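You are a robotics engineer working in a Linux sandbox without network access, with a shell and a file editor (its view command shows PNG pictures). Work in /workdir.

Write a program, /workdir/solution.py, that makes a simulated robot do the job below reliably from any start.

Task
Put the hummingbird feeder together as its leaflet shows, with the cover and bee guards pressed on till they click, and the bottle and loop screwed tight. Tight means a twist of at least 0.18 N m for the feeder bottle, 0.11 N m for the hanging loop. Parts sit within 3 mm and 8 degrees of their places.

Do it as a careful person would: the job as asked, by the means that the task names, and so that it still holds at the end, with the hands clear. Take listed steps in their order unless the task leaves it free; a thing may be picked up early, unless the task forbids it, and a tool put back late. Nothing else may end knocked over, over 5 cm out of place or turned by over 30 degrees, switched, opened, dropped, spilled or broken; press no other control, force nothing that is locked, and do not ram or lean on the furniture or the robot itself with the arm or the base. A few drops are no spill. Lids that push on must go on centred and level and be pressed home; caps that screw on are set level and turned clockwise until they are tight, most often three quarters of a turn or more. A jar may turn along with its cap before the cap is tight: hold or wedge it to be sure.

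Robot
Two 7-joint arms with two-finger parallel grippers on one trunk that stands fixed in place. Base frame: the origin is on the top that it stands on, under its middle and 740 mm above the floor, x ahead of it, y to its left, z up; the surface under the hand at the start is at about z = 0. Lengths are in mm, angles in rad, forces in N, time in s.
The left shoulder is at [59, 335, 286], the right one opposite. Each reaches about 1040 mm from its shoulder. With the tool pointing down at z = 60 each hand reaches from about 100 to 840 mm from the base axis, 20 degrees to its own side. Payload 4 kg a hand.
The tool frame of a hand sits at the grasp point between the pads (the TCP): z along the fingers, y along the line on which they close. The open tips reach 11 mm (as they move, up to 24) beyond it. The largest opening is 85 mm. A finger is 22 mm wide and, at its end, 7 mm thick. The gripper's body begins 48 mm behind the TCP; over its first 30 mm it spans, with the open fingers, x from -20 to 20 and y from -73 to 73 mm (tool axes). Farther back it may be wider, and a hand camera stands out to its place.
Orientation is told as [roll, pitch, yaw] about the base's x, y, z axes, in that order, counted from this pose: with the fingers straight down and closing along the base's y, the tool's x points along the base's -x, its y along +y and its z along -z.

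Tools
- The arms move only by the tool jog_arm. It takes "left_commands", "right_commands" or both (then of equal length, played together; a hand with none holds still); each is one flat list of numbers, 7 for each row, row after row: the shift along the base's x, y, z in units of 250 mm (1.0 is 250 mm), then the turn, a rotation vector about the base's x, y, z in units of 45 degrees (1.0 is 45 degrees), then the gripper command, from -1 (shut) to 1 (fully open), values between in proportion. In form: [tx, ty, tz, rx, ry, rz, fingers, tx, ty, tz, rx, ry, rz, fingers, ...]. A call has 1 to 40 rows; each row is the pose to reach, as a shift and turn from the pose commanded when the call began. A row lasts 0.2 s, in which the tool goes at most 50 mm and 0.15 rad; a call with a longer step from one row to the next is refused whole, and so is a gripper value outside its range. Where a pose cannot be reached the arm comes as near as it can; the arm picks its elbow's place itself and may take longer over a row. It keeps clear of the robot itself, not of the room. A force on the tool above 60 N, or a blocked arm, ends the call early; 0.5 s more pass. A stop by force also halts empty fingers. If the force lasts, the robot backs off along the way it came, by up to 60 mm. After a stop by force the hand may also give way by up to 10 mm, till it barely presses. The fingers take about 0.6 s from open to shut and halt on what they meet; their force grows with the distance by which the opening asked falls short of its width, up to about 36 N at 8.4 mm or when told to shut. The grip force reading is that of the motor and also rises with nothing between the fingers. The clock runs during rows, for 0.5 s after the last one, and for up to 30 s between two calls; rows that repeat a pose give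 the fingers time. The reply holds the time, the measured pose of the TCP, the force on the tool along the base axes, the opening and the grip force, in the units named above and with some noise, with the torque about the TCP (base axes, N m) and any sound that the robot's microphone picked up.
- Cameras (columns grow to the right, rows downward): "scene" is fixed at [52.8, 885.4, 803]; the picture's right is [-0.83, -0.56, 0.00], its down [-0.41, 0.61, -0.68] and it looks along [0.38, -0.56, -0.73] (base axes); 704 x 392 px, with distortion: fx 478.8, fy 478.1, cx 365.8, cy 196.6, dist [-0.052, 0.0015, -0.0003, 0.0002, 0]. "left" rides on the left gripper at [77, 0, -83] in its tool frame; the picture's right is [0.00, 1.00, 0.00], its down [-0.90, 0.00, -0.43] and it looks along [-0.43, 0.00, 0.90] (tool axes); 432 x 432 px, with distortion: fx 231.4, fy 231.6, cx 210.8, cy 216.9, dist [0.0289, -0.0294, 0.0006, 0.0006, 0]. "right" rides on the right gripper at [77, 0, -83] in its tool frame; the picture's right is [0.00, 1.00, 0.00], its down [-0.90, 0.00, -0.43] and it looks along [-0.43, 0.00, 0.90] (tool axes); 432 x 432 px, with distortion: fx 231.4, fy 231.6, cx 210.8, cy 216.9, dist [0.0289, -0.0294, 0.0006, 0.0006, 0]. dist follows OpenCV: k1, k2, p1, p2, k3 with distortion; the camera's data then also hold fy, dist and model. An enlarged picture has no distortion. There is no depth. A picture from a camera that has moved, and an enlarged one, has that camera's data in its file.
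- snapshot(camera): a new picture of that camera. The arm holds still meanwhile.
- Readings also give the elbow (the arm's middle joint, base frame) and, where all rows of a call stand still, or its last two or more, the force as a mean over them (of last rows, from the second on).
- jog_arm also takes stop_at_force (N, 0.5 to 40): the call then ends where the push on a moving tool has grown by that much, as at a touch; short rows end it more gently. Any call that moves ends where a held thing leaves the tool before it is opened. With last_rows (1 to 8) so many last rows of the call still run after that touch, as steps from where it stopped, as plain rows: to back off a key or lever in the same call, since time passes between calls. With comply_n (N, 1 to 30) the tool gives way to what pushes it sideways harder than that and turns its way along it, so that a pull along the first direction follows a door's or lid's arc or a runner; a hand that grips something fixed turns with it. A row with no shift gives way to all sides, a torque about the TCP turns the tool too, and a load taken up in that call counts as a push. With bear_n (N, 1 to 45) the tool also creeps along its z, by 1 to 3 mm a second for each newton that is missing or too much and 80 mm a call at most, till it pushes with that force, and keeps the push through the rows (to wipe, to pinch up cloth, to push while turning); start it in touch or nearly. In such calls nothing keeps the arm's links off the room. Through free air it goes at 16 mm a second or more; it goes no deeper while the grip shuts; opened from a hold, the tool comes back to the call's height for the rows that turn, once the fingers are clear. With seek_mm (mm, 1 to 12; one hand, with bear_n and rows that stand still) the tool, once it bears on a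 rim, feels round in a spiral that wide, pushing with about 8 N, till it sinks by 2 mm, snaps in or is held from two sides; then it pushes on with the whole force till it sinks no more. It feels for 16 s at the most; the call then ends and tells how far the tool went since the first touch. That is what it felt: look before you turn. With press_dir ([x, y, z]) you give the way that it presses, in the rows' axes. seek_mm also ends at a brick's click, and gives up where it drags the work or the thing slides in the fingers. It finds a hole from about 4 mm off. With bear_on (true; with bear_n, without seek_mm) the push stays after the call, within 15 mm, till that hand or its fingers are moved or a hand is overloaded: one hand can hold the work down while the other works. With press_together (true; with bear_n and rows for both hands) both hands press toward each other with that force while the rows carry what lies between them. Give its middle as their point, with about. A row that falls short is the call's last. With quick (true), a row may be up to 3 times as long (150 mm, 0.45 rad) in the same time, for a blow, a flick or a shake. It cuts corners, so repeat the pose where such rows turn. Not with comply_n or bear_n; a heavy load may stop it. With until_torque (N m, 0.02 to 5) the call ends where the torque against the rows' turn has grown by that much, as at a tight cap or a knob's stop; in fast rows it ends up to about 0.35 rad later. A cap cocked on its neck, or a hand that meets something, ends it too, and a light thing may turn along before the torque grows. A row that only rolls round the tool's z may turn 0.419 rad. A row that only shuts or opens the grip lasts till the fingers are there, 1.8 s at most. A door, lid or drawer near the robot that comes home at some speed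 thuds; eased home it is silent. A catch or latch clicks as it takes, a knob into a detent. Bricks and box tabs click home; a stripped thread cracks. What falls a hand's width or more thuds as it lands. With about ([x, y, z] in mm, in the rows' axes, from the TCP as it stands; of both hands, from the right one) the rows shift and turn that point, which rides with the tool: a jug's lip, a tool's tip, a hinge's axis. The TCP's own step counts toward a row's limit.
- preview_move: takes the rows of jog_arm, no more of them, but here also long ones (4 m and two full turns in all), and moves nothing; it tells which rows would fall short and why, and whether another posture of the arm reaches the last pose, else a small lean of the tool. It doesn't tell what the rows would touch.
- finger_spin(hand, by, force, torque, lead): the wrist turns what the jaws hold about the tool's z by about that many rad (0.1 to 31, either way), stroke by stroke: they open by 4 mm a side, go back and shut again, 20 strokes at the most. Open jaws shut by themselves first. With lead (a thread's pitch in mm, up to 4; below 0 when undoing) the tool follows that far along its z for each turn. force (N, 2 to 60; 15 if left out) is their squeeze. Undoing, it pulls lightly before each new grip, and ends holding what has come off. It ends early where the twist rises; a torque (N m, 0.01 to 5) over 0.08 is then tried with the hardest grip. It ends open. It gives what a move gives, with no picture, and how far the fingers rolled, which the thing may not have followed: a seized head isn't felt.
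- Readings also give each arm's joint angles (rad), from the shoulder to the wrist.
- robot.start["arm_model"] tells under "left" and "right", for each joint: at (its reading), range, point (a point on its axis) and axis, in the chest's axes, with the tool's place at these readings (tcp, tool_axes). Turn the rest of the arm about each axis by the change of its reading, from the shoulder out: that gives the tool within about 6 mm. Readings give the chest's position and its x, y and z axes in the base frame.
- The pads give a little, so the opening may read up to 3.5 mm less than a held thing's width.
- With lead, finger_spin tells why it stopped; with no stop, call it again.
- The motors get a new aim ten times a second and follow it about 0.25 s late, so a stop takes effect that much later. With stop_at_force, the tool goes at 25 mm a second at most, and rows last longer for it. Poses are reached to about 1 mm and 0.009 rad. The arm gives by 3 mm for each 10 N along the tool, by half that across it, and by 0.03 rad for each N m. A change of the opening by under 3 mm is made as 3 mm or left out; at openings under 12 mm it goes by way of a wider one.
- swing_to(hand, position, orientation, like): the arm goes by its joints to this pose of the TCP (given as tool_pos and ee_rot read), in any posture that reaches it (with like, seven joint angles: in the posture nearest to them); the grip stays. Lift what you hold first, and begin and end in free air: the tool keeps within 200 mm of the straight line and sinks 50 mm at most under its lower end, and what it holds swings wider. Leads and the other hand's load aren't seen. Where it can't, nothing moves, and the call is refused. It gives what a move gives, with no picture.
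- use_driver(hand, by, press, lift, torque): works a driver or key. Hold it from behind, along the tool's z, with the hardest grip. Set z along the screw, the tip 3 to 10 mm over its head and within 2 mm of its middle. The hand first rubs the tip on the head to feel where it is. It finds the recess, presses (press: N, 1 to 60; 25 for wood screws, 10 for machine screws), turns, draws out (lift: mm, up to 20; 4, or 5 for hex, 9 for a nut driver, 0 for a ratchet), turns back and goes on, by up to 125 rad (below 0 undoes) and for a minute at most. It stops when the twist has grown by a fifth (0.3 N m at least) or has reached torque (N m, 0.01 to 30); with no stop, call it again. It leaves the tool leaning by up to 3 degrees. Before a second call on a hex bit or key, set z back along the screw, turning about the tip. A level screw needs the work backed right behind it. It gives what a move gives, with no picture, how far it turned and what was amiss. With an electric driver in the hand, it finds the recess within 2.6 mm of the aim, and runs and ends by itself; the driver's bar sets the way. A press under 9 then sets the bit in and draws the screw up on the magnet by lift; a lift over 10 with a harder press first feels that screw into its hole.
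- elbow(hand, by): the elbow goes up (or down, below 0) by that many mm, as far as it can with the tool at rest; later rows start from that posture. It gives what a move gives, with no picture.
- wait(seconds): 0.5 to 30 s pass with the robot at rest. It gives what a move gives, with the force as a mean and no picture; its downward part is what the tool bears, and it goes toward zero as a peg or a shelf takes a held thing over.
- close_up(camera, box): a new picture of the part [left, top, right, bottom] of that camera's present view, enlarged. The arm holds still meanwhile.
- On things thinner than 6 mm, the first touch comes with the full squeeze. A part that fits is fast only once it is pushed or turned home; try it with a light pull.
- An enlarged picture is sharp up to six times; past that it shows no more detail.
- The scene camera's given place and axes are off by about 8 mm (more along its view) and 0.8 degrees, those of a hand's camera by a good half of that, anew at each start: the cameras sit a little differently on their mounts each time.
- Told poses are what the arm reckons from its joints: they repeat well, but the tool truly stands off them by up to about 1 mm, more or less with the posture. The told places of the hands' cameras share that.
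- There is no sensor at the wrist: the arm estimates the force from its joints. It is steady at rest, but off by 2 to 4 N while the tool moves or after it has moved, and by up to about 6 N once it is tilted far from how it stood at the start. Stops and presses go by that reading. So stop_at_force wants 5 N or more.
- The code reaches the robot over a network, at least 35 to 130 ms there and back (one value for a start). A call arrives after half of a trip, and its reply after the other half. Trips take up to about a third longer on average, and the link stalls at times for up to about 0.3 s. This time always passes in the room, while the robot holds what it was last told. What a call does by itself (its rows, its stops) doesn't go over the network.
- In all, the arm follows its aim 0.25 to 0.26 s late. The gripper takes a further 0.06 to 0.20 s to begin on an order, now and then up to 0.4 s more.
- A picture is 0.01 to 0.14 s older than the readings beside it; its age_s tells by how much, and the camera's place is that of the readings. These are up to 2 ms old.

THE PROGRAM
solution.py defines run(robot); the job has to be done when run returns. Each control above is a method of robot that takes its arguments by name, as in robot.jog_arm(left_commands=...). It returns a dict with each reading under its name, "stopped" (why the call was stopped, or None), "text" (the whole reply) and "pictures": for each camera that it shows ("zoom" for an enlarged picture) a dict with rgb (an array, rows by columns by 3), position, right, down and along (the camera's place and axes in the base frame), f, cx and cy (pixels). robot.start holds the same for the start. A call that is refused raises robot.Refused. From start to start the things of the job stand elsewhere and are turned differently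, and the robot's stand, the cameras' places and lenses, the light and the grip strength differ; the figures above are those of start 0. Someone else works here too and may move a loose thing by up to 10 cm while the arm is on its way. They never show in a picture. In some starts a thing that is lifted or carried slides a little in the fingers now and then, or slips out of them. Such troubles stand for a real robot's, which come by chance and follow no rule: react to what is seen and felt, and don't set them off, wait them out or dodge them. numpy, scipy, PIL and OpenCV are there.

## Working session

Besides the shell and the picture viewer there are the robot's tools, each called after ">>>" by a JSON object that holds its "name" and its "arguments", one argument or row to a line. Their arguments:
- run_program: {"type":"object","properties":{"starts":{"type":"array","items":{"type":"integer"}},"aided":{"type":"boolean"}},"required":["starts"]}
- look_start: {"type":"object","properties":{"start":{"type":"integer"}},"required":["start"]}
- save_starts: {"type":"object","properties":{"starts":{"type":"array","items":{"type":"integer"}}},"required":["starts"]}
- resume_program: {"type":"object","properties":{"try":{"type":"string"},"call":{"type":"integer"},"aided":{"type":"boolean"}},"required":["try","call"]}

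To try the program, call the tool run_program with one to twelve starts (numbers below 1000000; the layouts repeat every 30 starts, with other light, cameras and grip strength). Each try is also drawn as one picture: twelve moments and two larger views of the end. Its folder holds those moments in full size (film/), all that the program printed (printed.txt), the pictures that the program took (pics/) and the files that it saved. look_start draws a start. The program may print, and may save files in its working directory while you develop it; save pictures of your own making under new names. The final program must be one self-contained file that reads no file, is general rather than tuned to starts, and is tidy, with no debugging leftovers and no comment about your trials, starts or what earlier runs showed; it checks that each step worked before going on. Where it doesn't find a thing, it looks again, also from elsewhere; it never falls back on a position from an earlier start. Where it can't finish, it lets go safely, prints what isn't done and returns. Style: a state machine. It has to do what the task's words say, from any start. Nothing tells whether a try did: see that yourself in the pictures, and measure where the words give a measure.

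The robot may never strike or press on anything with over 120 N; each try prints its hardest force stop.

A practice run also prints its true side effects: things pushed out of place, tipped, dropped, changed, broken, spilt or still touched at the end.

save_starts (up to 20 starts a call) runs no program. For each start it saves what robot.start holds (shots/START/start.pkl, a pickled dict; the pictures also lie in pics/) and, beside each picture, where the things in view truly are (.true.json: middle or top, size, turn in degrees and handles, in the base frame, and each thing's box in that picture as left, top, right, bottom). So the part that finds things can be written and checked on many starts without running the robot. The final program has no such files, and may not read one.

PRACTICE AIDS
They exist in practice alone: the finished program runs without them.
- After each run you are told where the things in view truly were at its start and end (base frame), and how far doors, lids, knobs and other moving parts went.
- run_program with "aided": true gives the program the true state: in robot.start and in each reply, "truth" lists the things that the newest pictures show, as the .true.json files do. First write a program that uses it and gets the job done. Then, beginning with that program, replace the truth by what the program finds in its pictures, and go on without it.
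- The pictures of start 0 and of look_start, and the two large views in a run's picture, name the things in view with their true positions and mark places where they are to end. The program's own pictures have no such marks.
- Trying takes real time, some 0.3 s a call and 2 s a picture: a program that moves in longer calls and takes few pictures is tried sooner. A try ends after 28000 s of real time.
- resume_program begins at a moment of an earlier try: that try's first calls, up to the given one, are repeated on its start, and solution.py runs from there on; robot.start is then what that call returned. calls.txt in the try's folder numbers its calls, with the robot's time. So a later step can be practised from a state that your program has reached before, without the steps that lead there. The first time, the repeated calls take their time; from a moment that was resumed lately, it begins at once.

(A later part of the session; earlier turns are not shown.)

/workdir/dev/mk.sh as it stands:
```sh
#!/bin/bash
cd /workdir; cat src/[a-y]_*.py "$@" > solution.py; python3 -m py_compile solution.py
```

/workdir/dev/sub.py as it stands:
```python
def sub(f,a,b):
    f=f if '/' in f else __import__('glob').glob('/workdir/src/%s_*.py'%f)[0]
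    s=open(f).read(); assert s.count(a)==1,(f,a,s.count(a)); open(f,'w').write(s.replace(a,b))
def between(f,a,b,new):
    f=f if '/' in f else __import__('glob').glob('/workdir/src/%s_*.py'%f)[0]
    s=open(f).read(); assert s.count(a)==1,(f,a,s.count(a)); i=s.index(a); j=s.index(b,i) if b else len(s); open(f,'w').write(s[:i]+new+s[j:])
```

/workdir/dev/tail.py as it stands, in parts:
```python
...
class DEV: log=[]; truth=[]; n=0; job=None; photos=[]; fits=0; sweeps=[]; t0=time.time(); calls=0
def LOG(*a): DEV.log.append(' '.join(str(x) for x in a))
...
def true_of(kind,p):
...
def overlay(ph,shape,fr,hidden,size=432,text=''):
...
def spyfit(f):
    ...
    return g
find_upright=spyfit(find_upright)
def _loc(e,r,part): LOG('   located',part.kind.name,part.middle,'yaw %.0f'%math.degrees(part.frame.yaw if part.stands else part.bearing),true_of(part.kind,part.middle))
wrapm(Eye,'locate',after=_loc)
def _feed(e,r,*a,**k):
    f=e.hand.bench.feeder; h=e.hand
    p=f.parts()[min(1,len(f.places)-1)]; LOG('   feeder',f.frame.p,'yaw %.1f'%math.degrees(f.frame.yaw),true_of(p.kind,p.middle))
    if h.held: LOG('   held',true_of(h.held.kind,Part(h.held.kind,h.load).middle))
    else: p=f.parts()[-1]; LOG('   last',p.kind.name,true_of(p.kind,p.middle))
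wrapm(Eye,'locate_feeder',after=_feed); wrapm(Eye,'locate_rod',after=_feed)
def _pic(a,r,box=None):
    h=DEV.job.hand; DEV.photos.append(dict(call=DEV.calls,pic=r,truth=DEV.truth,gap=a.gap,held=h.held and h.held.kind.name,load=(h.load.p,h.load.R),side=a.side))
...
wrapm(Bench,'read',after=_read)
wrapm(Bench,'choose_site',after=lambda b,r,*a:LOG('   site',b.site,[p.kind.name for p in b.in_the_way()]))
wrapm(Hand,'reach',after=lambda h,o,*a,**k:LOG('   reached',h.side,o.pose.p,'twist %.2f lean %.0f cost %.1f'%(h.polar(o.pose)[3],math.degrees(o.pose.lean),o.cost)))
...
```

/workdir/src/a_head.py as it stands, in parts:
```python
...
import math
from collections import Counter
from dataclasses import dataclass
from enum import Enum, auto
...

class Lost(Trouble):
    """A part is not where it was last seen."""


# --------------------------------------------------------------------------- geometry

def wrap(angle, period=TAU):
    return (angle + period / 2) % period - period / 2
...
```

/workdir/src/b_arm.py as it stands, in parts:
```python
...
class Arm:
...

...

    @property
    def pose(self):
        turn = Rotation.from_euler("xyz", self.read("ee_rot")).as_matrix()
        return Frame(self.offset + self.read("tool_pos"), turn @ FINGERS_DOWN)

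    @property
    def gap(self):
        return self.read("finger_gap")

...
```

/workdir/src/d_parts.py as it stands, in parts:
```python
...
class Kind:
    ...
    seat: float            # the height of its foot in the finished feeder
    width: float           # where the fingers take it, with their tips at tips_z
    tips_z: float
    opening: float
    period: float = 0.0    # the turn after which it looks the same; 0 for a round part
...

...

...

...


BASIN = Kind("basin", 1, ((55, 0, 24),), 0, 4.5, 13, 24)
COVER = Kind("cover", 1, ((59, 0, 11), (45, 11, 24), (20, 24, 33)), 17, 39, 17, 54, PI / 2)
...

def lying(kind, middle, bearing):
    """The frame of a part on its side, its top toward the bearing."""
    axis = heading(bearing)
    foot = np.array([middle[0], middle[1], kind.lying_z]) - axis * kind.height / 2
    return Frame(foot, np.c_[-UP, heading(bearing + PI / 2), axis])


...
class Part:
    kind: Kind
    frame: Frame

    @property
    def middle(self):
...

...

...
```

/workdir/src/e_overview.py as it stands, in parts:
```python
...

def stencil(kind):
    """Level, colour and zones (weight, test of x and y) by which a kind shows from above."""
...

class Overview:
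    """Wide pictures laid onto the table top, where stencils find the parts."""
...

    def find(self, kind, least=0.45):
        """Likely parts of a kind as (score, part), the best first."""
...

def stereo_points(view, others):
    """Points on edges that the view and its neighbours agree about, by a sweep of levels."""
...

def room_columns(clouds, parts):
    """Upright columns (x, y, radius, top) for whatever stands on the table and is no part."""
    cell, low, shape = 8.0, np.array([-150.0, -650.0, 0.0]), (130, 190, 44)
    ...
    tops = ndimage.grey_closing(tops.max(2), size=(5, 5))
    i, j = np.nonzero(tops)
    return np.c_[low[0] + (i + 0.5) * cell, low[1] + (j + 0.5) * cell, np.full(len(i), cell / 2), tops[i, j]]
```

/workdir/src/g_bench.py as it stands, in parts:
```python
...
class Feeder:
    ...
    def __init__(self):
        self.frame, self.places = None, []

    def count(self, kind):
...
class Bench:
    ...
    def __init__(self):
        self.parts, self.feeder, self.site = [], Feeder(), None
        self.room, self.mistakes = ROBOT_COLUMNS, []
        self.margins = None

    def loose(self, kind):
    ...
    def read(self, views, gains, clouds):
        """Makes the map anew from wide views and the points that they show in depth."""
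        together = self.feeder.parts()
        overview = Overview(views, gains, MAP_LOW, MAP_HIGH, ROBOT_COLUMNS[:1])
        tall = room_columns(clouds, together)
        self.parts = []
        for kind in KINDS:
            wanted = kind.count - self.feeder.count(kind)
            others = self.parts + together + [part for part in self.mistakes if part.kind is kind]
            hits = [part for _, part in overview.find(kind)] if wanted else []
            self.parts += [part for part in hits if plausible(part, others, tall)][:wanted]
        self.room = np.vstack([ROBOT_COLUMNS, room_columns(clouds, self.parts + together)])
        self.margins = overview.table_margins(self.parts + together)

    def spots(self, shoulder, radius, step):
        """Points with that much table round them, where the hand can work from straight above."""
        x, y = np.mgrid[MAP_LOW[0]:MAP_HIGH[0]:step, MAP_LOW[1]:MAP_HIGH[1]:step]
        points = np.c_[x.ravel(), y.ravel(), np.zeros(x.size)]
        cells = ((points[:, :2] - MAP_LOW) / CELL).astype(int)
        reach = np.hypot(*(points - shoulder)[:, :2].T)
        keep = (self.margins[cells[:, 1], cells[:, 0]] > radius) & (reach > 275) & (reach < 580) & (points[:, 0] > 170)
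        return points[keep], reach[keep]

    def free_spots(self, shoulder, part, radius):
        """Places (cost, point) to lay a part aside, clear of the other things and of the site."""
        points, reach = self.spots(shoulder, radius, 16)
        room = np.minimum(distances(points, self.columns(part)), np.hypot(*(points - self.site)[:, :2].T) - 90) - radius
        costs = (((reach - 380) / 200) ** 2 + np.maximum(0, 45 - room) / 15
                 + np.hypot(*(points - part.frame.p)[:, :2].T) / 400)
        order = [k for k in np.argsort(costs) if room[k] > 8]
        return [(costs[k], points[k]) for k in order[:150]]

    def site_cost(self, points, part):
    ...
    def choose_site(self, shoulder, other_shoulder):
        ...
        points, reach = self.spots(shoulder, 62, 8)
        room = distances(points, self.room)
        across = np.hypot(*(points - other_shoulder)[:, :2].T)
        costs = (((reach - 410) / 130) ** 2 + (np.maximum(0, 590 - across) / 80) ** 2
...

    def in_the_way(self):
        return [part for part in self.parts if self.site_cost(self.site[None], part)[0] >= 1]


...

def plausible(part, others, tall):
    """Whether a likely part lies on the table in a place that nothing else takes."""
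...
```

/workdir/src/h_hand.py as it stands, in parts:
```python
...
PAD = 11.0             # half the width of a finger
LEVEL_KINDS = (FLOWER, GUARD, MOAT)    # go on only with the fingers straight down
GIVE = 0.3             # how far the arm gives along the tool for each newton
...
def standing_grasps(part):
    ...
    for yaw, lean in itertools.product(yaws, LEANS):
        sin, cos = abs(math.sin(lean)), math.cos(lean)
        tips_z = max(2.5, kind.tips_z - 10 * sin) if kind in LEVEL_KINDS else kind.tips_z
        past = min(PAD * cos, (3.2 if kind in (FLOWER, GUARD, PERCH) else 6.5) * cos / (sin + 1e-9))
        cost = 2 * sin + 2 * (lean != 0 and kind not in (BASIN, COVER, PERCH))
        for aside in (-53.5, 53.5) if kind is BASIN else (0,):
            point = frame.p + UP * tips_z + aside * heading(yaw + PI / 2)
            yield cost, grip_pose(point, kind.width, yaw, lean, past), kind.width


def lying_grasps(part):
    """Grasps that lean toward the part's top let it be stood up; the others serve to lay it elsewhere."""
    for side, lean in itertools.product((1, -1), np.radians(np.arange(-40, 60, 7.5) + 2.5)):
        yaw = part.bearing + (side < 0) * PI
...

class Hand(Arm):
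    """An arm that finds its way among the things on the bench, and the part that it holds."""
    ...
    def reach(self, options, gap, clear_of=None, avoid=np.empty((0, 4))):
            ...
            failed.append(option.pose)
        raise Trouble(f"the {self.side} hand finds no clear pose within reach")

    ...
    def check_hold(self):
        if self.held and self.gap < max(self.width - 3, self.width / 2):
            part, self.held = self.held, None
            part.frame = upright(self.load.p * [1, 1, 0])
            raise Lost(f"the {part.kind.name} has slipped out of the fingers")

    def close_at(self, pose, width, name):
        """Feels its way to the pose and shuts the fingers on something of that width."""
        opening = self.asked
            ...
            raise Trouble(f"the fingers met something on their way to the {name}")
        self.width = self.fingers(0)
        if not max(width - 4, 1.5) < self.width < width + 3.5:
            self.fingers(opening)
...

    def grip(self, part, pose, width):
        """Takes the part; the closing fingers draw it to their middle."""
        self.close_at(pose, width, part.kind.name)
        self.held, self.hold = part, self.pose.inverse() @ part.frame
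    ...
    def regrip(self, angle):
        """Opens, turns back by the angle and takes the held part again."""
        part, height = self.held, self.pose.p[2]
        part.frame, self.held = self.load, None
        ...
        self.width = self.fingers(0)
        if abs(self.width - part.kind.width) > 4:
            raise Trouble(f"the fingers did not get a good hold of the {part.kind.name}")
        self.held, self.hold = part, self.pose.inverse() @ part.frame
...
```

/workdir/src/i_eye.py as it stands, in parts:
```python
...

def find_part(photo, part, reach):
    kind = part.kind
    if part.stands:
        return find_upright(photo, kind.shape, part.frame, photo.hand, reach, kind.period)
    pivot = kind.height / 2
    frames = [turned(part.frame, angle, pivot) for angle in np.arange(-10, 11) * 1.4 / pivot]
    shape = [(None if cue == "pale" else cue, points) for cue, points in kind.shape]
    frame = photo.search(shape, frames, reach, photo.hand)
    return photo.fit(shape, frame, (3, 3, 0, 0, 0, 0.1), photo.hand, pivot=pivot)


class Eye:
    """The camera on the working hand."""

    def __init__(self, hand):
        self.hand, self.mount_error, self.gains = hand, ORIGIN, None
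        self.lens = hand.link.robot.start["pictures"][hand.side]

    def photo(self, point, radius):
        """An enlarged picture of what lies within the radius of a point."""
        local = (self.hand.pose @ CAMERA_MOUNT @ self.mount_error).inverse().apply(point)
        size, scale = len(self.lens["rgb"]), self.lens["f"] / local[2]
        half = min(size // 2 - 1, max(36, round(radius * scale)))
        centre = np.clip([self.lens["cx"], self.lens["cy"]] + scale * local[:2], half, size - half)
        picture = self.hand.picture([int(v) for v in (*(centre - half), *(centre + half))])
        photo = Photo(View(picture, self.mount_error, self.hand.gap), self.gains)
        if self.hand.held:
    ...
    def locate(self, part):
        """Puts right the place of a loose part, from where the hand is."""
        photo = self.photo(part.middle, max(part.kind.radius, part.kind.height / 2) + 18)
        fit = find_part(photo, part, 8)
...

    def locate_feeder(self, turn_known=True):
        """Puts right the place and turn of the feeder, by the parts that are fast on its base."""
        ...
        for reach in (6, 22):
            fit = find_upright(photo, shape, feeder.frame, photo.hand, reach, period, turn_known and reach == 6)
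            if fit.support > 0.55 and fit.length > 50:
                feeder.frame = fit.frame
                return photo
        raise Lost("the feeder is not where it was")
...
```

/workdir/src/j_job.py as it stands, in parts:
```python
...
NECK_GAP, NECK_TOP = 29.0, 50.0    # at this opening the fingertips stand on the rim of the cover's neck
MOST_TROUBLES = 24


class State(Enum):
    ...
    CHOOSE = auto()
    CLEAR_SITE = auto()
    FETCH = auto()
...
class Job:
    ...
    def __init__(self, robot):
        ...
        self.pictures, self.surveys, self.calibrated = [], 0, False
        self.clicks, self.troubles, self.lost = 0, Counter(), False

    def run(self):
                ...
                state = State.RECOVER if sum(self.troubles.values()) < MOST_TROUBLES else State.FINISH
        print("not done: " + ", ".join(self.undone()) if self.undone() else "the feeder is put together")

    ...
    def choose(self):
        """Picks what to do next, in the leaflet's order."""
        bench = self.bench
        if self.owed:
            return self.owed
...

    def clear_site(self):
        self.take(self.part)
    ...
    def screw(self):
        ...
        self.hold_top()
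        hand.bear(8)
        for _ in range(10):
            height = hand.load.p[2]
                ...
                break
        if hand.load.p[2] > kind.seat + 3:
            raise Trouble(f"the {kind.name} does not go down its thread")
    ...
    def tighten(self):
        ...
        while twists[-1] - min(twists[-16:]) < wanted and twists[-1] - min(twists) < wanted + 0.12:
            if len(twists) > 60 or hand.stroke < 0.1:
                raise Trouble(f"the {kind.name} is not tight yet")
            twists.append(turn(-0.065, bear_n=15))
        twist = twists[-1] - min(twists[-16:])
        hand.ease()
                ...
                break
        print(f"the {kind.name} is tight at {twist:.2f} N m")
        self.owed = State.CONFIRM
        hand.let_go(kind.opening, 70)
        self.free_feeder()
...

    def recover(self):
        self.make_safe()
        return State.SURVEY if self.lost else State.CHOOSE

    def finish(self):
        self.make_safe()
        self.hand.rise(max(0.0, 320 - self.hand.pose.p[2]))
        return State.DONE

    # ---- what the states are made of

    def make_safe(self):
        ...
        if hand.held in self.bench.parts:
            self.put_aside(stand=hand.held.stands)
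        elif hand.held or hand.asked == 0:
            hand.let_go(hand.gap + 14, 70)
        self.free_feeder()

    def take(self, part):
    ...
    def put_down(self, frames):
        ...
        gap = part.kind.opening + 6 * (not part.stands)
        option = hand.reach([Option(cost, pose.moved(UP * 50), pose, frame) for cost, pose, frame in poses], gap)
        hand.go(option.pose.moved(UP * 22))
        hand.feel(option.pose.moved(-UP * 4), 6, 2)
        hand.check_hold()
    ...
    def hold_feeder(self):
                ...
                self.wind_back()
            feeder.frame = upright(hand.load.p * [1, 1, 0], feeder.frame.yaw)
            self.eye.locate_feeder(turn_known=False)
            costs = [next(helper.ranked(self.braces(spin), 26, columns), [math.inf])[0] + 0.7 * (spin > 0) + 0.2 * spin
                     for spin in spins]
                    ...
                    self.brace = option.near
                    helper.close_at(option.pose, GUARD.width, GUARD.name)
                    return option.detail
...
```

View /workdir/dev/a.png

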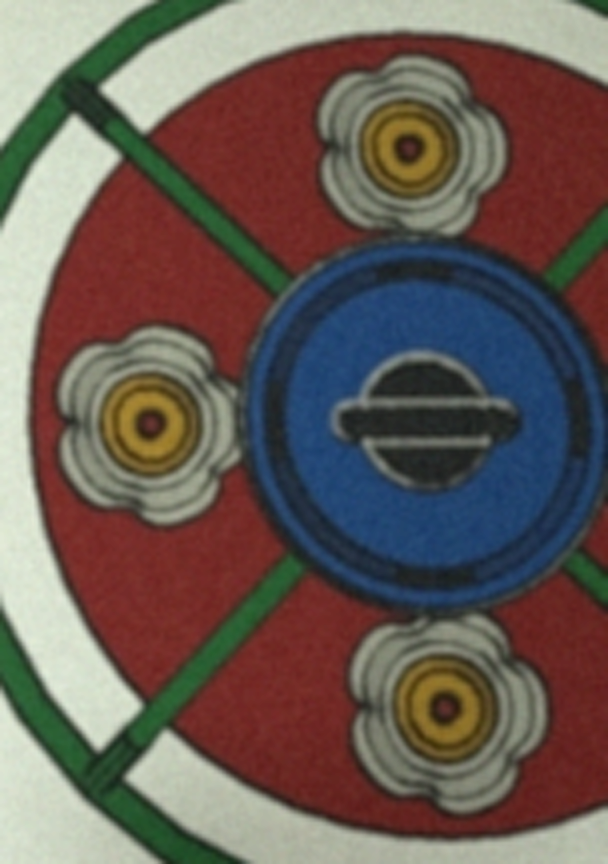

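```bash
cd /workdir && cp -r src dev/src_029 && cat > dev/e1.py <<'EOF'
exec(open('dev/sub.py').read())
sub('a','''class Lost(Trouble):
    """A part is not where it was last seen."""
''','''class Lost(Trouble):
    """A part is not where it was last seen."""


class Blocked(Trouble):
    """The map shows no way for the hand."""
''')
# parts
sub('d','''    width: float           # where the fingers take it, with their tips at tips_z
    tips_z: float
''','''    width: float           # where the fingers take it
    wall: tuple            # the heights between which they take it; their tips go down to the lower
''')
between('d','BASIN = Kind(','KINDS = (','''BASIN = Kind("basin", 1, ((55, 0, 24),), 0, 4.5, (13, 24), 24)
COVER = Kind("cover", 1, ((59, 0, 11), (45, 11, 24), (20, 24, 33)), 17, 39, (17, 33), 54, PI / 2)
PERCH = Kind("perch ring", 1, ((74.5, 0, 24),), 14, 48.5, (17, 24), 62, PI / 2)
FLOWER = Kind("flower", 4, ((15, 0, 10),), 28, 30, (2, 7), 44, TAU / 5)
GUARD = Kind("bee guard", 4, ((7.5, 0, 14),), 35, 15, (5.5, 11), 31, lying_z=7.5)
BOTTLE = Kind("bottle", 1, ((28, 0, 111), (4, 111, 145)), 38, 56, (90, 106), 76, lying_z=28)
MOAT = Kind("ant moat", 1, ((27, 0, 22),), 149, 53.5, (7, 21), 70)
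LOOP = Kind("hanging loop", 1, ((10, 0, 17), (14, 17, 42)), 171, 20, (6.5, 16), 38, PI, lying_z=10)
''')
sub('d','''    kind: Kind
    frame: Frame
''','''    kind: Kind
    frame: Frame
    troubles: int = 0
''')
sub('d','''def lying(kind, middle, bearing):
    """The frame of a part on its side, its top toward the bearing."""
    axis = heading(bearing)
    foot = np.array([middle[0], middle[1], kind.lying_z]) - axis * kind.height / 2
    return Frame(foot, np.c_[-UP, heading(bearing + PI / 2), axis])
''','''def lying(kind, middle, bearing, roll=0.0):
    """The frame of a part on its side, its top toward the bearing."""
    axis = heading(bearing)
    foot = np.array([middle[0], middle[1], kind.lying_z]) - axis * kind.height / 2
    return Frame(foot, np.c_[-UP, heading(bearing + PI / 2), axis] @ turn_z(roll))
''')
# overview
between('e','def stencil(kind):','class Overview','''def stencils(kind):
    """The ways in which a kind shows from above: whether it lies, the level, the colour and weighted zones."""
    def ring(low, high, x0=0.0):
        return lambda x, y: (np.hypot(x - x0, y) >= low) & (np.hypot(x - x0, y) <= high)

    def box(low, high, half):
        return lambda x, y: (x >= low) & (x <= high) & (np.abs(y) <= half)

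    return {
        BASIN: [(False, 22, "red", [(1, ring(40, 52)), (-1, ring(63, 69))])],
        COVER: [(False, 11, "red", [(1, ring(44, 56)), (-1, ring(66, 72))])],
        PERCH: [(False, 4, "green", [(1.5, ring(70, 74)), (-0.75, ring(58, 64)), (-0.75, ring(80, 86))])],
        FLOWER: [(False, 8, "white", [(1, ring(6.5, 12)), (-0.2, ring(0, 2.5)), (-1, ring(19, 25))])],
        GUARD: [(False, 8, "yellow", [(1, ring(0, 5.5)), (-2, ring(14, 20))])],
        MOAT: [(False, 16, "blue", [(1, ring(0, 23)), (-1, ring(36, 42))])],
        BOTTLE: [(True, 28, "red", [(0.5, box(-69, -56, 21)), (0.5, box(41, 44, 17)), (-1, box(-36, 22, 22)),
                                    (-0.2, box(56, 66, 20))]),
                 (False, 110, "red", [(1.2, ring(10, 20)), (-1.5, ring(28, 34))])],
        LOOP: [(True, 10, "black", [(0.6, box(-20, -6, 8)), (0.6, ring(9, 13, 7.5)), (-1, ring(27, 32))]),
               (False, 12, "black", [(0.7, ring(0, 8)), (-1.5, ring(20, 26))])],
    }[kind]


''')
between('e','    def find(self, kind, least=0.45):','def stereo_points','''    def match(self, layer, zones, bearing):
        """For each cell, how well the zones of a stencil, turned to the bearing, match a layer there."""
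        (values, seen), score = layer, 0
        x, y = np.meshgrid(*[np.arange(-44, 45) * CELL] * 2)
        c, s = math.cos(bearing), math.sin(bearing)
        for weight, zone in zones:
            kernel = zone(c * x + s * y, c * y - s * x).astype(np.float32)
            edge = min(np.nonzero(kernel + kernel.T + kernel[::-1] + kernel.T[::-1])[0])
            kernel = kernel[edge:89 - edge, edge:89 - edge] / kernel.sum()
            total, share = (cv2.filter2D(image, -1, kernel, borderType=cv2.BORDER_CONSTANT)
                            for image in (values * seen, seen))
            score = score + weight * total / np.maximum(share, 0.6)
        return score

    def find(self, kind, raised=0.0, least=0.45):
        """Likely parts of a kind, the best first."""
        found, grey, value = [], self.layer("grey", 0), self.layer("value", raised + 24)
        for lies, z, colour, zones in stencils(kind):
            layer, bearings = self.layer(colour, raised + z), np.arange(30 if lies else 1) * TAU / 30
            scores = np.array([self.match(layer, zones, bearing) for bearing in bearings])
            best = scores.max(0)
            for _ in range(12):
                row, col = np.unravel_index(best.argmax(), best.shape)
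                middle, score = self.low + CELL * np.array([col, row]), float(best[row, col])
                cv2.circle(best, (int(col), int(row)), round((kind.radius + 8) / CELL), 0, -1)
                reach = max(kind.radius, kind.height / 2)
                score *= ramp(self.mean_round(grey, middle, reach + 10, reach + 22), 0.2, 0.6)
                if kind in (BASIN, COVER):
                    dark = self.mean_round(value, middle, 0, 9) / (self.mean_round(value, middle, 22, 40) + 1)
                    score *= ramp(dark, 0.9, 0.7) if kind is COVER else ramp(dark, 0.7, 0.9)
                frame = lying(kind, middle, bearings[scores[:, row, col].argmax()]) if lies else upright([*middle, 0])
                found.append((score, Part(kind, frame)))
        return [part for score, part in sorted(found, key=lambda hit: -hit[0]) if score > least]


''')
sub('e','''def room_columns(clouds, parts):
    """Upright columns (x, y, radius, top) for whatever stands on the table and is no part."""''','''def room_columns(clouds, parts, least=1):
    """Upright columns (x, y, radius, top) for what is no part, and somewhere at least that many cells thick."""''')
sub('e','''    i, j = np.nonzero(tops)
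''','''    i, j = np.nonzero(ndimage.binary_propagation(ndimage.minimum_filter(tops, least) > 0, mask=tops > 0))
''')
# bench
sub('g','''        self.frame, self.places = None, []
''','''        self.frame, self.places, self.turn_known = None, [], True
''')
sub('g','''        self.room, self.mistakes = ROBOT_COLUMNS, []
        self.margins = None
''','''        self.room = self.sure_room = ROBOT_COLUMNS    # with and without the specks that may be errors of depth
        self.mistakes, self.margins = [], None
''')
between('g','        together = self.feeder.parts()\n        overview','    def spots(','''        overview = Overview(views, gains, MAP_LOW, MAP_HIGH, ROBOT_COLUMNS[:1])
        self.follow_feeder(overview)
        together, before, self.parts = self.feeder.parts(), self.parts, []
        tall = room_columns(clouds, together)
        for kind in KINDS:
            wanted = kind.count - self.feeder.count(kind)
            hits = sorted(overview.find(kind) if wanted else [], key=lambda hit: len(same_as(hit, self.mistakes)))
            self.parts += [hit for hit in hits if plausible(hit, self.parts + together, tall)][:wanted]
        for part in self.parts:
            part.troubles = sum(old.troubles for old in same_as(part, before))
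        self.room, self.sure_room = (np.vstack([ROBOT_COLUMNS, room_columns(clouds, self.parts + together, least)])
                                     for least in (1, 5))
        self.margins = overview.table_margins(self.parts + together)

    def follow_feeder(self, overview):
        """Finds the feeder by its widest part, in case it has been moved."""
        feeder = self.feeder
        kind = next((kind for kind in (PERCH, COVER, BASIN) if feeder.count(kind)), None)
        for hit in overview.find(kind, kind.seat)[:1] if kind else []:
            if 8 < norm(hit.frame.p - feeder.frame.p) < 150:
                feeder.frame, feeder.turn_known = upright(hit.frame.p, feeder.frame.yaw), False
                self.site = hit.frame.p

    def forget_specks(self):
        """Keeps only the sure columns of the room; tells whether that changes anything."""
        changed, self.room = len(self.room) > len(self.sure_room), self.sure_room
        return changed

''')
sub('g','''        room = distances(points, self.room)
''','''        room = np.minimum(distances(points, self.sure_room), distances(points, self.room) + 40)
''')
sub('g','''    def in_the_way(self):
        return [part for part in self.parts if self.site_cost(self.site[None], part)[0] >= 1]
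''','''    def in_the_way(self, part):
        """The parts to lay aside first: those on the site of the basin, and those that crowd a troublesome part."""
        return [other for other in self.parts if other is not part and (
            part.kind is BASIN and self.site_cost(self.site[None], other)[0] >= 1
            or part.troubles > other.troubles + 1 and gap_between(part, other) < 35)]
''')
between('g','def plausible(','','''def gap_between(part, other):
    own = part.columns()
    return (distances(own, other.columns()) - own[:, 2]).min()


def same_as(part, others):
    return [other for other in others if other.kind is part.kind and norm(other.middle - part.middle) < 20]


def plausible(part, others, tall):
    """Whether a likely part lies on the table in a place that nothing else takes."""
    own = part.columns()
    over = tall[tall[:, 3] > own[:, 3].max() + 30]
    crowded = np.sum(distances(over, own) < 6) > 2 + part.kind.radius / 4
    return not crowded and all(gap_between(part, other) > -6 for other in others)
''')
# hand
between('h','        sin, cos = abs(math.sin(lean)), math.cos(lean)\n        tips_z','        cost = 2 * sin','''        sin, cos, (low, high) = abs(math.sin(lean)), math.cos(lean), kind.wall
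        tips_z = max(1.7, low - 10 * sin) if kind in LEVEL_KINDS else low
        past = min(PAD * cos, (high - tips_z) / 2 * (cos / (sin + 1e-9) - sin / cos))
''')
sub('h','''        raise Trouble(f"the {self.side} hand finds no clear pose within reach")''','''        raise Blocked(f"the {self.side} hand finds no clear pose within reach")''')
between('h','        part, height = self.held, self.pose.p[2]','        self.width = self.fingers(0)\n        if abs(','''        part, kind = self.held, self.held.kind
        part.frame, self.held = self.load, None
        pose = grip_pose(part.frame.p + UP * kind.wall[0], kind.width, self.aim.yaw, 0, PAD)
        self.ease()
        self.fingers(kind.opening)
        self.go(pose.back(7))
        self.roll(angle)
        self.go(Frame(pose.p, turn_z(angle) @ pose.R))
''')
sub('h','''        if abs(self.width - part.kind.width) > 4:
            raise Trouble(f"the fingers did not get a good hold of the {part.kind.name}")''','''        if abs(self.width - kind.width) > 4:
            raise Trouble(f"the fingers did not get a good hold of the {kind.name}")''')
# eye
sub('i','''    def locate_feeder(self, turn_known=True):''','''    def locate_feeder(self):''')
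sub('i','''period, turn_known and reach == 6)
            if fit.support > 0.55 and fit.length > 50:
                feeder.frame = fit.frame
''','''period, feeder.turn_known and reach == 6)
            if fit.support > 0.55 and fit.length > 50:
                feeder.frame, feeder.turn_known = fit.frame, True
''')
# job
sub('j','''MOST_TROUBLES = 24
''','''MOST_TROUBLES, MOST_ROUNDS = 20, 70
''')
between('j','        self.clicks, self.troubles, self.lost = 0','        print("not done: "','''        self.clicks, self.rounds, self.troubles, self.lost = 0, 0, [], False

    def run(self):
        state = State.START
        while state is not State.DONE:
            try:
                state = getattr(self, state.name.lower())()
            except (Trouble, self.link.robot.Refused) as trouble:
                print(f"{state.name.lower()}: {trouble}")
                self.troubles.append(trouble)
                if state is State.FINISH:
                    break
                state = State.RECOVER if len(self.troubles) < MOST_TROUBLES else State.FINISH
''')
between('j','        bench = self.bench\n        if self.owed:','    def clear_site(self):','''        bench, self.rounds = self.bench, self.rounds + 1
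        kind = next((kind for kind in KINDS if self.feeder.count(kind) < kind.count), None)
        if self.owed:
            return self.owed
        if kind is None or self.rounds > MOST_ROUNDS:
            return State.FINISH
        if not bench.loose(kind):
            raise Lost(f"no {kind.name} is in sight")
        if bench.site is None:
            bench.choose_site(self.hand.shoulder, self.helper.shoulder)

        def handiest(parts):
            return min(parts, key=lambda part: (part.troubles, norm(part.frame.p - bench.site)))

        self.part = handiest(bench.loose(kind))
        if bench.in_the_way(self.part):
            self.part = handiest(bench.in_the_way(self.part))
            return State.CLEAR_WAY
        return State.FETCH

''')
sub('j','def clear_site(self)','def clear_way(self)'); sub('j','    CLEAR_SITE = auto()','    CLEAR_WAY = auto()')
between('j','''        hand.bear(8)
        for _ in range(10):''','        if hand.load.p[2] > kind.seat + 3:','''        self.feeder.turn_known = False
        for strokes in range(1, 12):
            if hand.stroke < 1:
                self.wind_back()
            hand.bear(8)
            height = hand.load.p[2]
            rest = (height - kind.seat + 0.25 * strokes) / per_rad
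            angle = min(hand.stroke, max(0.3, rest))
            hand.roll(-angle, bear_n=8)
            stuck = height - hand.load.p[2] < 0.3 * angle * per_rad
            if angle > rest - 0.3 or stuck and height < kind.seat + 3:
                break
''')
sub('j','''            if len(twists) > 60 or hand.stroke < 0.1:
                raise Trouble(f"the {kind.name} is not tight yet")
            twists.append(turn(-0.065, bear_n=15))
''','''            if hand.stroke < 0.15:
                raise Trouble(f"the {kind.name} is not tight yet")
            twists.append(turn(-0.065 if twists[-1] > min(twists[-16:]) + 0.04 else -0.11, bear_n=15))
''')
between('j','    def recover(self):','    def finish(self):','''    def recover(self):
        """Makes safe; looks anew if a part is lost, or if even the sure things on the map bar the way."""
        trouble = self.troubles[-1]
        self.lost |= isinstance(trouble, Lost) or isinstance(trouble, Blocked) and not self.bench.forget_specks()
        if self.part:
            self.part.troubles += 1
        self.make_safe()
        return State.SURVEY if self.lost else State.CHOOSE

''')
sub('j','''            self.put_aside(stand=hand.held.stands)
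        elif''','''            try:
                self.put_aside(stand=hand.held.stands)
            except Blocked:
                self.put_down([(0, hand.held.frame)])
        elif''')
sub('j','''            feeder.frame = upright(hand.load.p * [1, 1, 0], feeder.frame.yaw)
            self.eye.locate_feeder(turn_known=False)
''','''            feeder.frame, feeder.turn_known = upright(hand.load.p * [1, 1, 0], feeder.frame.yaw), False
            self.eye.locate_feeder()
''')
sub('j','''        print(f"the {kind.name} is tight at {twist:.2f} N m")
        self.owed = State.CONFIRM
''','''        print(f"the {kind.name} is tight at {twist:.2f} N m")
        self.owed, self.feeder.turn_known = State.CONFIRM, False
''')
sub('a','from collections import Counter\n','')
sub('dev/tail.py',"[p.kind.name for p in b.in_the_way()]","[p.kind.name for p in b.in_the_way(b.loose(BASIN)[0])]")
EOF
python3 dev/e1.py && dev/mk.sh dev/tail.py && grep -n "tips_z\|troubles\|turn_known" src/*.py | cut -c1-150; grep -h -A1 'st8' runs/029_start*/log.txt | grep -v st8 | grep -o ' g [0-9.]*' | sort | uniq -c | sort -k3 -n | tr '\n' ';'
```

```text
src/d_parts.py:117:    troubles: int = 0
src/g_bench.py:13:        self.frame, self.places, self.turn_known = None, [], True
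src/g_bench.py:66:            part.troubles = sum(old.troubles for old in same_as(part, before))
src/g_bench.py:77:                feeder.frame, feeder.turn_known = upright(hit.frame.p, feeder.frame.yaw), False
src/g_bench.py:126:        """The parts to lay aside first: those on the site of the basin, and those that crowd a troublesome part."""
src/g_bench.py:129:            or part.troubles > other.troubles + 1 and gap_between(part, other) < 35)]
src/h_hand.py:49:        tips_z = max(1.7, low - 10 * sin) if kind in LEVEL_KINDS else low
src/h_hand.py:50:        past = min(PAD * cos, (high - tips_z) / 2 * (cos / (sin + 1e-9) - sin / cos))
src/h_hand.py:53:            point = frame.p + UP * tips_z + aside * heading(yaw + PI / 2)
src/i_eye.py:15:def find_upright(photo, shape, guess, hidden, reach, period=0.0, turn_known=False):
src/i_eye.py:20:    if period and size >= 20 and not turn_known:
src/i_eye.py:116:            fit = find_upright(photo, shape, feeder.frame, photo.hand, reach, period, feeder.turn_known and reach == 6)
src/i_eye.py:118:                feeder.frame, feeder.turn_known = fit.frame, True
src/i_eye.py:138:        fit = find_upright(photo, kind.shape, frame, photo.hand, 5, kind.period, turn_known=True)
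src/j_job.py:52:        self.clicks, self.rounds, self.troubles, self.lost = 0, 0, [], False
src/j_job.py:61:                self.troubles.append(trouble)
src/j_job.py:64:                state = State.RECOVER if len(self.troubles) < MOST_TROUBLES else State.FINISH
src/j_job.py:116:            return min(parts, key=lambda part: (part.troubles, norm(part.frame.p - bench.site)))
src/j_job.py:194:        self.feeder.turn_known = False
src/j_job.py:232:        self.owed, self.feeder.turn_known = State.CONFIRM, False
src/j_job.py:252:        trouble = self.troubles[-1]
src/j_job.py:255:            self.part.troubles += 1
src/j_job.py:384:            feeder.frame, feeder.turn_known = upright(hand.load.p * [1, 1, 0], feeder.frame.yaw), False
      1  g 0.0;      1  g 2.8;      1  g 4.4;      2  g 4.8;      1  g 5.2;      1  g 5.3;      2  g 13.9;      1  g 14.0;      1  g 14.1;      2  g 14.4;      1  g 14.5;      5  g 14.7;     17  g 14.8;      1  g 19.9;      3  g 20.0;      1  g 27.5;      1  g 28.0;      1  g 28.1;      1  g 29.3;      2  g 29.6;      5  g 29.9;     21  g 30.0;      2  g 38.3;      5  g 38.4;      1  g 38.8;      1  g 48.6;      2  g 48.7;      3  g 48.8;      1  g 52.0;      1  g 53.2;      1  g 53.5;      1  g 53.6;      2  g 55.6;      1  g 55.7;      2  g 56.0;      1  g 56.1;
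```

```bash
cd /workdir && cat > dev/e2.py <<'EOF'
exec(open('dev/sub.py').read())
sub('d','''    @property
    def shape(self):
''','''    @property
    def gaps(self):
        """The least and most that the opening may read in a good hold."""
        return max(self.width - 4, 1.5), self.width + 3.5

    @property
    def shape(self):
''')
sub('h','''            yield cost, grip_pose(point, kind.width, yaw, lean, past), kind.width
''','''            yield cost, grip_pose(point, kind.width, yaw, lean, past), kind.gaps
''')
between('h','''    for side, lean in itertools.product((1, -1), np.radians''','class Hand(Arm)','''    kind = part.kind
    for side, lean in itertools.product((1, -1), np.radians(np.arange(-40, 60, 7.5) + 2.5)):
        yaw, sin, cos = part.bearing + (side < 0) * PI, abs(math.sin(lean)), math.cos(lean)
        if kind is BOTTLE:
            gaps, best = kind.gaps, 0.55
            pose = tool_pose(part.frame.apply([0, 0, 74]), yaw, side * lean)
        elif kind is LOOP:    # by its ring, which may lie rolled
            gaps, best = (17, 31.5), 0.8
            point = part.frame.apply([0, 0, 27.9]) * [1, 1, 0] + 2 * UP
            pose = grip_pose(point, 28, yaw, side * lean, 8 * (cos - sin) / (cos + sin))
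        else:
            gaps, best = kind.gaps, 0.8
            point = part.frame.apply([0, 0, 6]) * [1, 1, 0] + 1.7 * UP
            pose = grip_pose(point, kind.width, yaw, side * lean, min(PAD * cos, 5.5 * cos / (sin + 1e-9)))
        yield (2 * abs(lean - best) if can_stand(pose.inverse() @ part.frame) else 4 + abs(lean)), pose, gaps


def grasps(part):
    """Options to take a part, each with the openings that then show a good hold."""
    back = 50 + max(part.kind.radius, 0 if part.stands else part.kind.height / 2 - 10)
    return [Option(cost, pose.back(back), pose, gaps)
            for cost, pose, gaps in (standing_grasps if part.stands else lying_grasps)(part)]


''')
sub('h','if self.held and self.gap < max(self.width - 3, self.width / 2):\n            part, self.held = self.held, None\n            part.frame = upright(self.load.p * [1, 1, 0])\n','if self.held and self.gap < 0.7 * self.width - 1:\n            part, self.held = self.held, None\n')
sub('h','''    def close_at(self, pose, width, name):
        """Feels its way to the pose and shuts the fingers on something of that width."""''','''    def close_at(self, pose, gaps, name):
        """Feels its way to the pose and shuts the fingers, to an opening between the two gaps."""''')
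sub('h','if not max(width - 4, 1.5) < self.width < width + 3.5:','if not gaps[0] < self.width < gaps[1]:')
sub('h','def grip(self, part, pose, width):','def grip(self, part, pose, gaps):')
sub('h','self.close_at(pose, width, part.kind.name)','self.close_at(pose, gaps, part.kind.name)')
sub('h','if abs(self.width - kind.width) > 4:','if not kind.gaps[0] < self.width < kind.gaps[1]:')
sub('j','helper.close_at(option.pose, GUARD.width, GUARD.name)','helper.close_at(option.pose, GUARD.gaps, GUARD.name)')
sub('j','''Option(cost, pose.moved(UP * 50), pose, frame) for cost, pose, frame in poses], gap)
        hand.go(option.pose.moved(UP * 22))
        hand.feel(option.pose.moved(-UP * 4), 6, 2)''','''Option(cost, pose.moved(UP * 50), pose.moved(UP * 3), frame)
                             for cost, pose, frame in poses], gap)
        hand.go(option.pose.moved(UP * 19))
        hand.feel(option.pose.moved(-UP * 7), 6, 2)''')
between('i','def find_part(photo','class Eye','''def find_part(photo, kind, guess, reach):
    """Fits a loose part that stands or lies much as the guess has it."""
    if Part(kind, guess).stands:
        return find_upright(photo, kind.shape, guess, photo.hand, reach, kind.period)
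    pivot = kind.height / 2
    frames = [turned(guess, angle, pivot) for angle in np.arange(-10, 11) * min(0.067, 1.4 / pivot)]
    shape = [(None if cue == "pale" else cue, points) for cue, points in kind.shape]
    frame = photo.search(shape, frames, reach, photo.hand)
    return photo.fit(shape, frame, (3, 3, 0, 0, 0, 0.1), photo.hand, pivot=pivot)


def ways_to_rest(part):
    """Frames in which a part may rest about where it was seen; the small ones tumble when they fall."""
    kind, middle = part.kind, part.middle
    if kind not in (GUARD, LOOP):
        return [part.frame]
    rolls = (0, 0.7, -0.7) if kind is LOOP else (0,)
    return [upright(middle * [1, 1, 0])] + [lying(kind, middle, part.bearing + k * TAU / 5, roll)
                                            for k in range(5) for roll in rolls]


''')
between('i','        photo = self.photo(part.middle, max(','    def locate_feeder','''        kind = part.kind
        photo = self.photo(part.middle, max(kind.radius, kind.height / 2) + 18)
        fit = find_part(photo, kind, part.frame, 8)
        if fit.support < 0.8:
            fit = max(fit, *(find_part(photo, kind, guess, 22) for guess in ways_to_rest(part)), key=lambda fit: fit.support)
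        if fit.support < 0.52:
            self.hand.bench.mistakes.append(part)
            raise Lost(f"the {kind.name} is not where it was")
        part.frame = fit.frame
        if not part.stands:
            part.frame = lying(kind, part.middle, part.bearing)

''')
sub('dev/tail.py','''find_upright=spyfit(find_upright)
''','''find_upright=spyfit(find_upright)
_fp=find_part
def find_part(photo,kind,guess,reach):
    r=_fp(photo,kind,guess,reach)
    if not Part(kind,guess).stands:
        DEV.fits+=1; p=Part(kind,r.frame); txt='#%d.%d lying sup %.2f len %d'%(DEV.calls,DEV.fits,r.support,r.length)
        if reach<10 or r.support>0.5:
            LOG('   fit',txt,'reach',reach,p.middle,'bearing %.0f'%math.degrees(p.bearing)); cv2.imwrite('fit_%04d_%03d.jpg'%(DEV.calls,DEV.fits),overlay(photo,kind.shape,r.frame,photo.hand,text=txt))
    return r
''')
EOF
python3 dev/e2.py && cat > dev/tail_chaos.py <<'EOF'
_grasps=grasps
def chaos(job):
    global grasps
    h,b=job.hand,job.bench
    job.start(); job.survey(); job.calibrate(); b.choose_site(h.shoulder,job.helper.shoulder)
    def attempt(name,f):
        LOG('== TEST',name)
        try: f()
        except Trouble as e:
            print(name,'->',e)
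            try: job.make_safe()
            except Trouble as e: print('unsafe',e)
    def report(part):
        h.picture(); print(part.kind.name,str(true_of(part.kind,part.middle)))
    def with_lean(part,deg):
        global grasps
        grasps=lambda p:[o for o in _grasps(p) if abs(math.degrees(o.pose.lean)-deg)<1]
        try: job.take(part)
        finally: grasps=_grasps
    def drop(part,sideways):
        h.rise(45); part.frame=h.load; h.held=None
        path=line(h.aim,h.aim.moved(sideways*heading(h.polar(h.aim)[1]+PI/2)),25)+[h.aim.moved(sideways*heading(h.polar(h.aim)[1]+PI/2))]*2
        h.asked=h.gap+12; h.follow(path); h.rise(50); report(part)
    def easy(kind): return sorted(b.loose(kind),key=lambda p:norm(p.middle[:2]-[390,300]))
    for part,deg in zip(easy(FLOWER),(-42,42,-26,34)):
        attempt('flower lean %d'%deg,lambda:(with_lean(part,deg),job.put_aside(True),report(part)))
    for k,part in enumerate(easy(GUARD)):
        if k<2: attempt('guard drop',lambda:(job.take(part),drop(part,60)))
        else:
            def lay():
                with_lean(part,42); h.rise(40); h.go(tool_pose(h.aim.p,h.aim.yaw,-0.5)); h.go(h.aim.moved(-UP*34)); h.held=None; h.fingers(40); h.rise(70); report(part)
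            attempt('guard lay',lay)
    loop=b.loose(LOOP)[0]; bottle=b.loose(BOTTLE)[0]
    attempt('loop drop',lambda:(job.take(loop),drop(loop,20)))
    attempt('bottle stand',lambda:(job.take(bottle),job.put_aside(can_stand(h.hold))))
    LOG('== RESURVEY'); job.survey()
    for part in b.loose(GUARD)+b.loose(LOOP):
        def redo():
            job.take(part); was=part.stands; job.put_aside(was or can_stand(h.hold)); print('stood' if was else 'lay',part.stands); report(part)
        attempt('retake '+part.kind.name,redo)
    LOG('== RESURVEY'); job.survey()
    for part in b.loose(BOTTLE)+b.loose(LOOP): attempt('retake '+part.kind.name,lambda:(job.take(part),drop(part,20)))
Job.run=chaos
EOF
dev/mk.sh dev/tail.py dev/tail_chaos.py
```

```text
(no output)
```

>>> {"name": "run_program", "arguments": {
  "starts": [0,3],
  "aided": true
}}

```text
start 0: the program ran to its end; ended at 458 s after 300 calls; force stops 0; side effects: feeder guard3 is still touched; picture: runs/033_start0/film.png
truly, at the start (base frame, mm): feeder basin middle [289.0, 342.0, 12.0], turned -92.0 degrees; perch ring middle [263.0, 168.0, 12.0], turned -84.0 degrees; feeder flower middle [351.0, 486.0, 5.0], turned -149.0 degrees; feeder flower middle [408.0, 285.0, 5.0], turned -116.0 degrees; feeder flower middle [521.0, 35.0, 5.0], turned 140.0 degrees; feeder flower middle [542.0, 130.0, 5.0], turned 59.0 degrees; ant moat middle [479.0, 519.0, 11.0], turned -110.0 degrees; feeder cover middle [196.0, 485.0, 17.0], turned -93.0 degrees; bee guard middle [406.0, 542.0, 7.0], turned 133.0 degrees; bee guard middle [406.0, 386.0, 7.0], turned -103.0 degrees; bee guard middle [496.0, 330.0, 7.0], turned 160.0 degrees; bee guard middle [382.0, 170.0, 7.0], turned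 -14.0 degrees; feeder bottle middle [407.0, 631.0, 28.0], turned 27.0 degrees; hanging loop middle [461.0, 219.0, 10.0], turned 10.0 degrees; feeder leaflet middle [634.0, 460.0, 133.0], turned -90.0 degrees; sealing ring middle [385.0, -20.0, 5.0], turned -90.0 degrees
truly, at the end (base frame, mm): feeder basin middle [289.0, 342.0, 12.0], turned -92.0 degrees; perch ring middle [263.0, 168.0, 12.0], turned -84.0 degrees; feeder flower middle [324.0, 526.0, 5.0], turned -149.0 degrees; feeder flower middle [388.0, 236.0, 5.0], turned -150.0 degrees; feeder flower middle [485.0, 140.0, 5.0], turned 67.0 degrees; ant moat middle [479.0, 519.0, 11.0], turned -110.0 degrees; feeder cover middle [196.0, 485.0, 17.0], turned -93.0 degrees; bee guard middle [400.0, 535.0, 8.0], turned 33.0 degrees; bee guard middle [350.0, 422.0, 7.0], turned -113.0 degrees; bee guard middle [513.0, 242.0, 7.0], turned 70.0 degrees; bee guard middle [358.0, 166.0, 7.0], turned -74.0 degrees; feeder bottle middle [372.0, 622.0, 73.0], turned 120.0 degrees; hanging loop middle [510.0, 173.0, 10.0], turned 79.0 degrees; sealing ring middle [385.0, -20.0, 5.0], turned -90.0 degrees; fountain bowl middle [265.0, -85.0, 14.0], turned -90.0 degrees; medium fountain tier middle [410.0, -120.0, 14.0], turned -90.0 degrees
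truly, parts that move: spinner crank turns from 0 (shut) to 360 (open) degrees: 0 at the start, 0 to 0 on the way, 0 at the end
[101 154s] flower T [388.0, 236.0, 5.0] d=[-0.6 -1.9  0. ] yaw -150.0 tilt 0 z [0.0, 10.0]
[117 176s] flower T [324.0, 526.0, 5.0] d=[-0.  -0.2  0. ] yaw -149.0 tilt 0 z [0.0, 10.0]
[133 198s] flower T [486.0, 141.0, 5.0] d=[ 1.2 -0.8  0. ] yaw 67.0 tilt 0 z [0.0, 10.0]
[149 218s] flower T [436.0, 79.0, 5.0] d=[-0.3  0.9  0. ] yaw 109.0 tilt 0 z [0.0, 10.0]
[161 231s] bee guard T [350.0, 422.0, 7.0] d=[-55.6  34.3 -46. ] yaw -113.0 tilt 85 z [-4.0, 18.0]
[173 244s] bee guard T [513.0, 242.0, 7.0] d=[ 17.2 -90.2 -44.9] yaw 70.0 tilt 85 z [-1.0, 15.0]
[188 271s] bee guard T [359.0, 167.0, 7.0] d=[-22.9  -4.1   0. ] yaw -74.0 tilt 86 z [-4.0, 18.0]
[203 298s] bee guard T [399.0, 550.0, 7.0] d=[-6.9  7.4  0. ] yaw -154.0 tilt 85 z [-4.0, 18.0]
[216 319s] hanging loop T [510.0, 173.0, 10.0] d=[ 48.2 -46.6 -44.7] yaw 79.0 tilt 94 z [-8.0, 27.0]
[283 437s] retake bee guard -> the fingers did not get a good hold of the bee guard
[289 442s] retake bee guard -> the bee guard is not where it was
^^^^^^^^^^
  File "solution.py", line 1768, in put_aside
    for cost, point in self.bench.free_spots(hand.shoulder, part, kind.radius if stand else kind.height / 2):
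                       ~~~~~~~~~~~~~~~~~~~~~^^^^^^^^^^^^^^^^^^^^^^^^^^^^^^^^^^^^^^^^^^^^^^^^^^^^^^^^^^^^^^^^
  File "solution.py", line 1032, in free_spots
    room = np.minimum(distances(points, self.columns(part)), np.hypot(*(points - self.site)[:, :2].T) - 90) - radius
                                                                        ~~~~~~~^~~~~~~~~~~
TypeError: unsupported operand type(s) for -: 'float' and 'NoneType'

start 3: the program ran to its end; ended at 390 s after 278 calls; force stops 0; side effects: feeder guard0 is still touched; picture: runs/033_start3/film.png
truly, at the start (base frame, mm): feeder basin middle [239.0, 306.0, 12.0], turned 95.0 degrees; perch ring middle [239.0, 146.0, 12.0], turned -90.0 degrees; feeder flower middle [362.0, 276.0, 5.0], turned 102.0 degrees; feeder flower middle [382.0, 341.0, 5.0], turned 155.0 degrees; feeder flower middle [359.0, 18.0, 5.0], turned -29.0 degrees; feeder flower middle [479.0, -33.0, 5.0], turned -90.0 degrees; ant moat middle [366.0, 175.0, 11.0], turned 127.0 degrees; feeder cover middle [162.0, 475.0, 17.0], turned 120.0 degrees; bee guard middle [301.0, 409.0, 7.0], turned 35.0 degrees; bee guard middle [410.0, 5.0, 7.0], turned 158.0 degrees; bee guard middle [447.0, 227.0, 7.0], turned -72.0 degrees; bee guard middle [417.0, 107.0, 7.0], turned 5.0 degrees; feeder bottle middle [376.0, 462.0, 28.0], turned -90.0 degrees; hanging loop middle [164.0, 11.0, 10.0], turned 117.0 degrees; feeder leaflet middle [585.0, 408.0, 133.0], turned -91.0 degrees; sealing ring middle [335.0, -70.0, 5.0], turned -90.0 degrees
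truly, at the end (base frame, mm): feeder basin middle [239.0, 306.0, 12.0], turned 95.0 degrees; perch ring middle [239.0, 146.0, 12.0], turned -90.0 degrees; feeder flower middle [276.0, 15.0, 5.0], turned 66.0 degrees; feeder flower middle [404.0, 320.0, 5.0], turned 138.0 degrees; feeder flower middle [357.0, 45.0, 5.0], turned -36.0 degrees; feeder flower middle [437.0, -67.0, 5.0], turned -108.0 degrees; ant moat middle [366.0, 175.0, 11.0], turned 127.0 degrees; feeder cover middle [162.0, 475.0, 17.0], turned 120.0 degrees; bee guard middle [239.0, 420.0, 7.0], turned 13.0 degrees; bee guard middle [419.0, 15.0, 7.0], turned -65.0 degrees; bee guard middle [453.0, 247.0, 7.0], turned -84.0 degrees; bee guard middle [410.0, 102.0, 7.0], turned -3.0 degrees; feeder bottle middle [404.0, 511.0, 73.0], turned 149.0 degrees; hanging loop middle [189.0, 27.0, 8.0], turned 112.0 degrees; feeder leaflet middle [585.0, 408.0, 133.0], turned -91.0 degrees
truly, parts that move: spinner crank turns from 0 (shut) to 360 (open) degrees: 0 at the start, 0 to 0 on the way, 0 at the end
[100 150s] flower T [276.0, 15.0, 5.0] d=[0.4 1.1 0. ] yaw 66.0 tilt 0 z [0.0, 10.0]
[117 174s] flower T [404.0, 320.0, 5.0] d=[-0.4  1.4  0. ] yaw 138.0 tilt 0 z [0.0, 10.0]
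[133 194s] flower T [357.0, 45.0, 5.0] d=[ 1.  -1.2  0. ] yaw -36.0 tilt 0 z [0.0, 10.0]
[149 213s] flower T [437.0, -67.0, 5.0] d=[ 0.9 -0.9  0. ] yaw -108.0 tilt 0 z [0.0, 10.0]
[162 230s] bee guard T [453.0, 247.0, 7.0] d=[  6.9  20.3 -45.1] yaw -84.0 tilt 0 z [0.0, 14.0]
[174 243s] bee guard T [239.0, 420.0, 7.0] d=[-60.9  11.7 -46.1] yaw 34.0 tilt 85 z [-1.0, 15.0]
[189 266s] bee guard T [410.0, 102.0, 7.0] d=[-6.5 -4.6  0. ] yaw -3.0 tilt 180 z [0.0, 14.0]
[203 284s] bee guard T [419.0, 15.0, 7.0] d=[ 9.6 11.1  0. ] yaw -65.0 tilt 85 z [-4.0, 18.0]
[216 299s] hanging loop T [189.0, 27.0, 8.0] d=[ 26.1  16.  -47.9] yaw 112.0 tilt 106 z [-10.0, 26.0]
^^^^^^^^^^
  File "solution.py", line 1768, in put_aside
    for cost, point in self.bench.free_spots(hand.shoulder, part, kind.radius if stand else kind.height / 2):
                       ~~~~~~~~~~~~~~~~~~~~~^^^^^^^^^^^^^^^^^^^^^^^^^^^^^^^^^^^^^^^^^^^^^^^^^^^^^^^^^^^^^^^^
  File "solution.py", line 1032, in free_spots
    room = np.minimum(distances(points, self.columns(part)), np.hypot(*(points - self.site)[:, :2].T) - 90) - radius
                                                                        ~~~~~~~^~~~~~~~~~~
TypeError: unsupported operand type(s) for -: 'float' and 'NoneType'
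```

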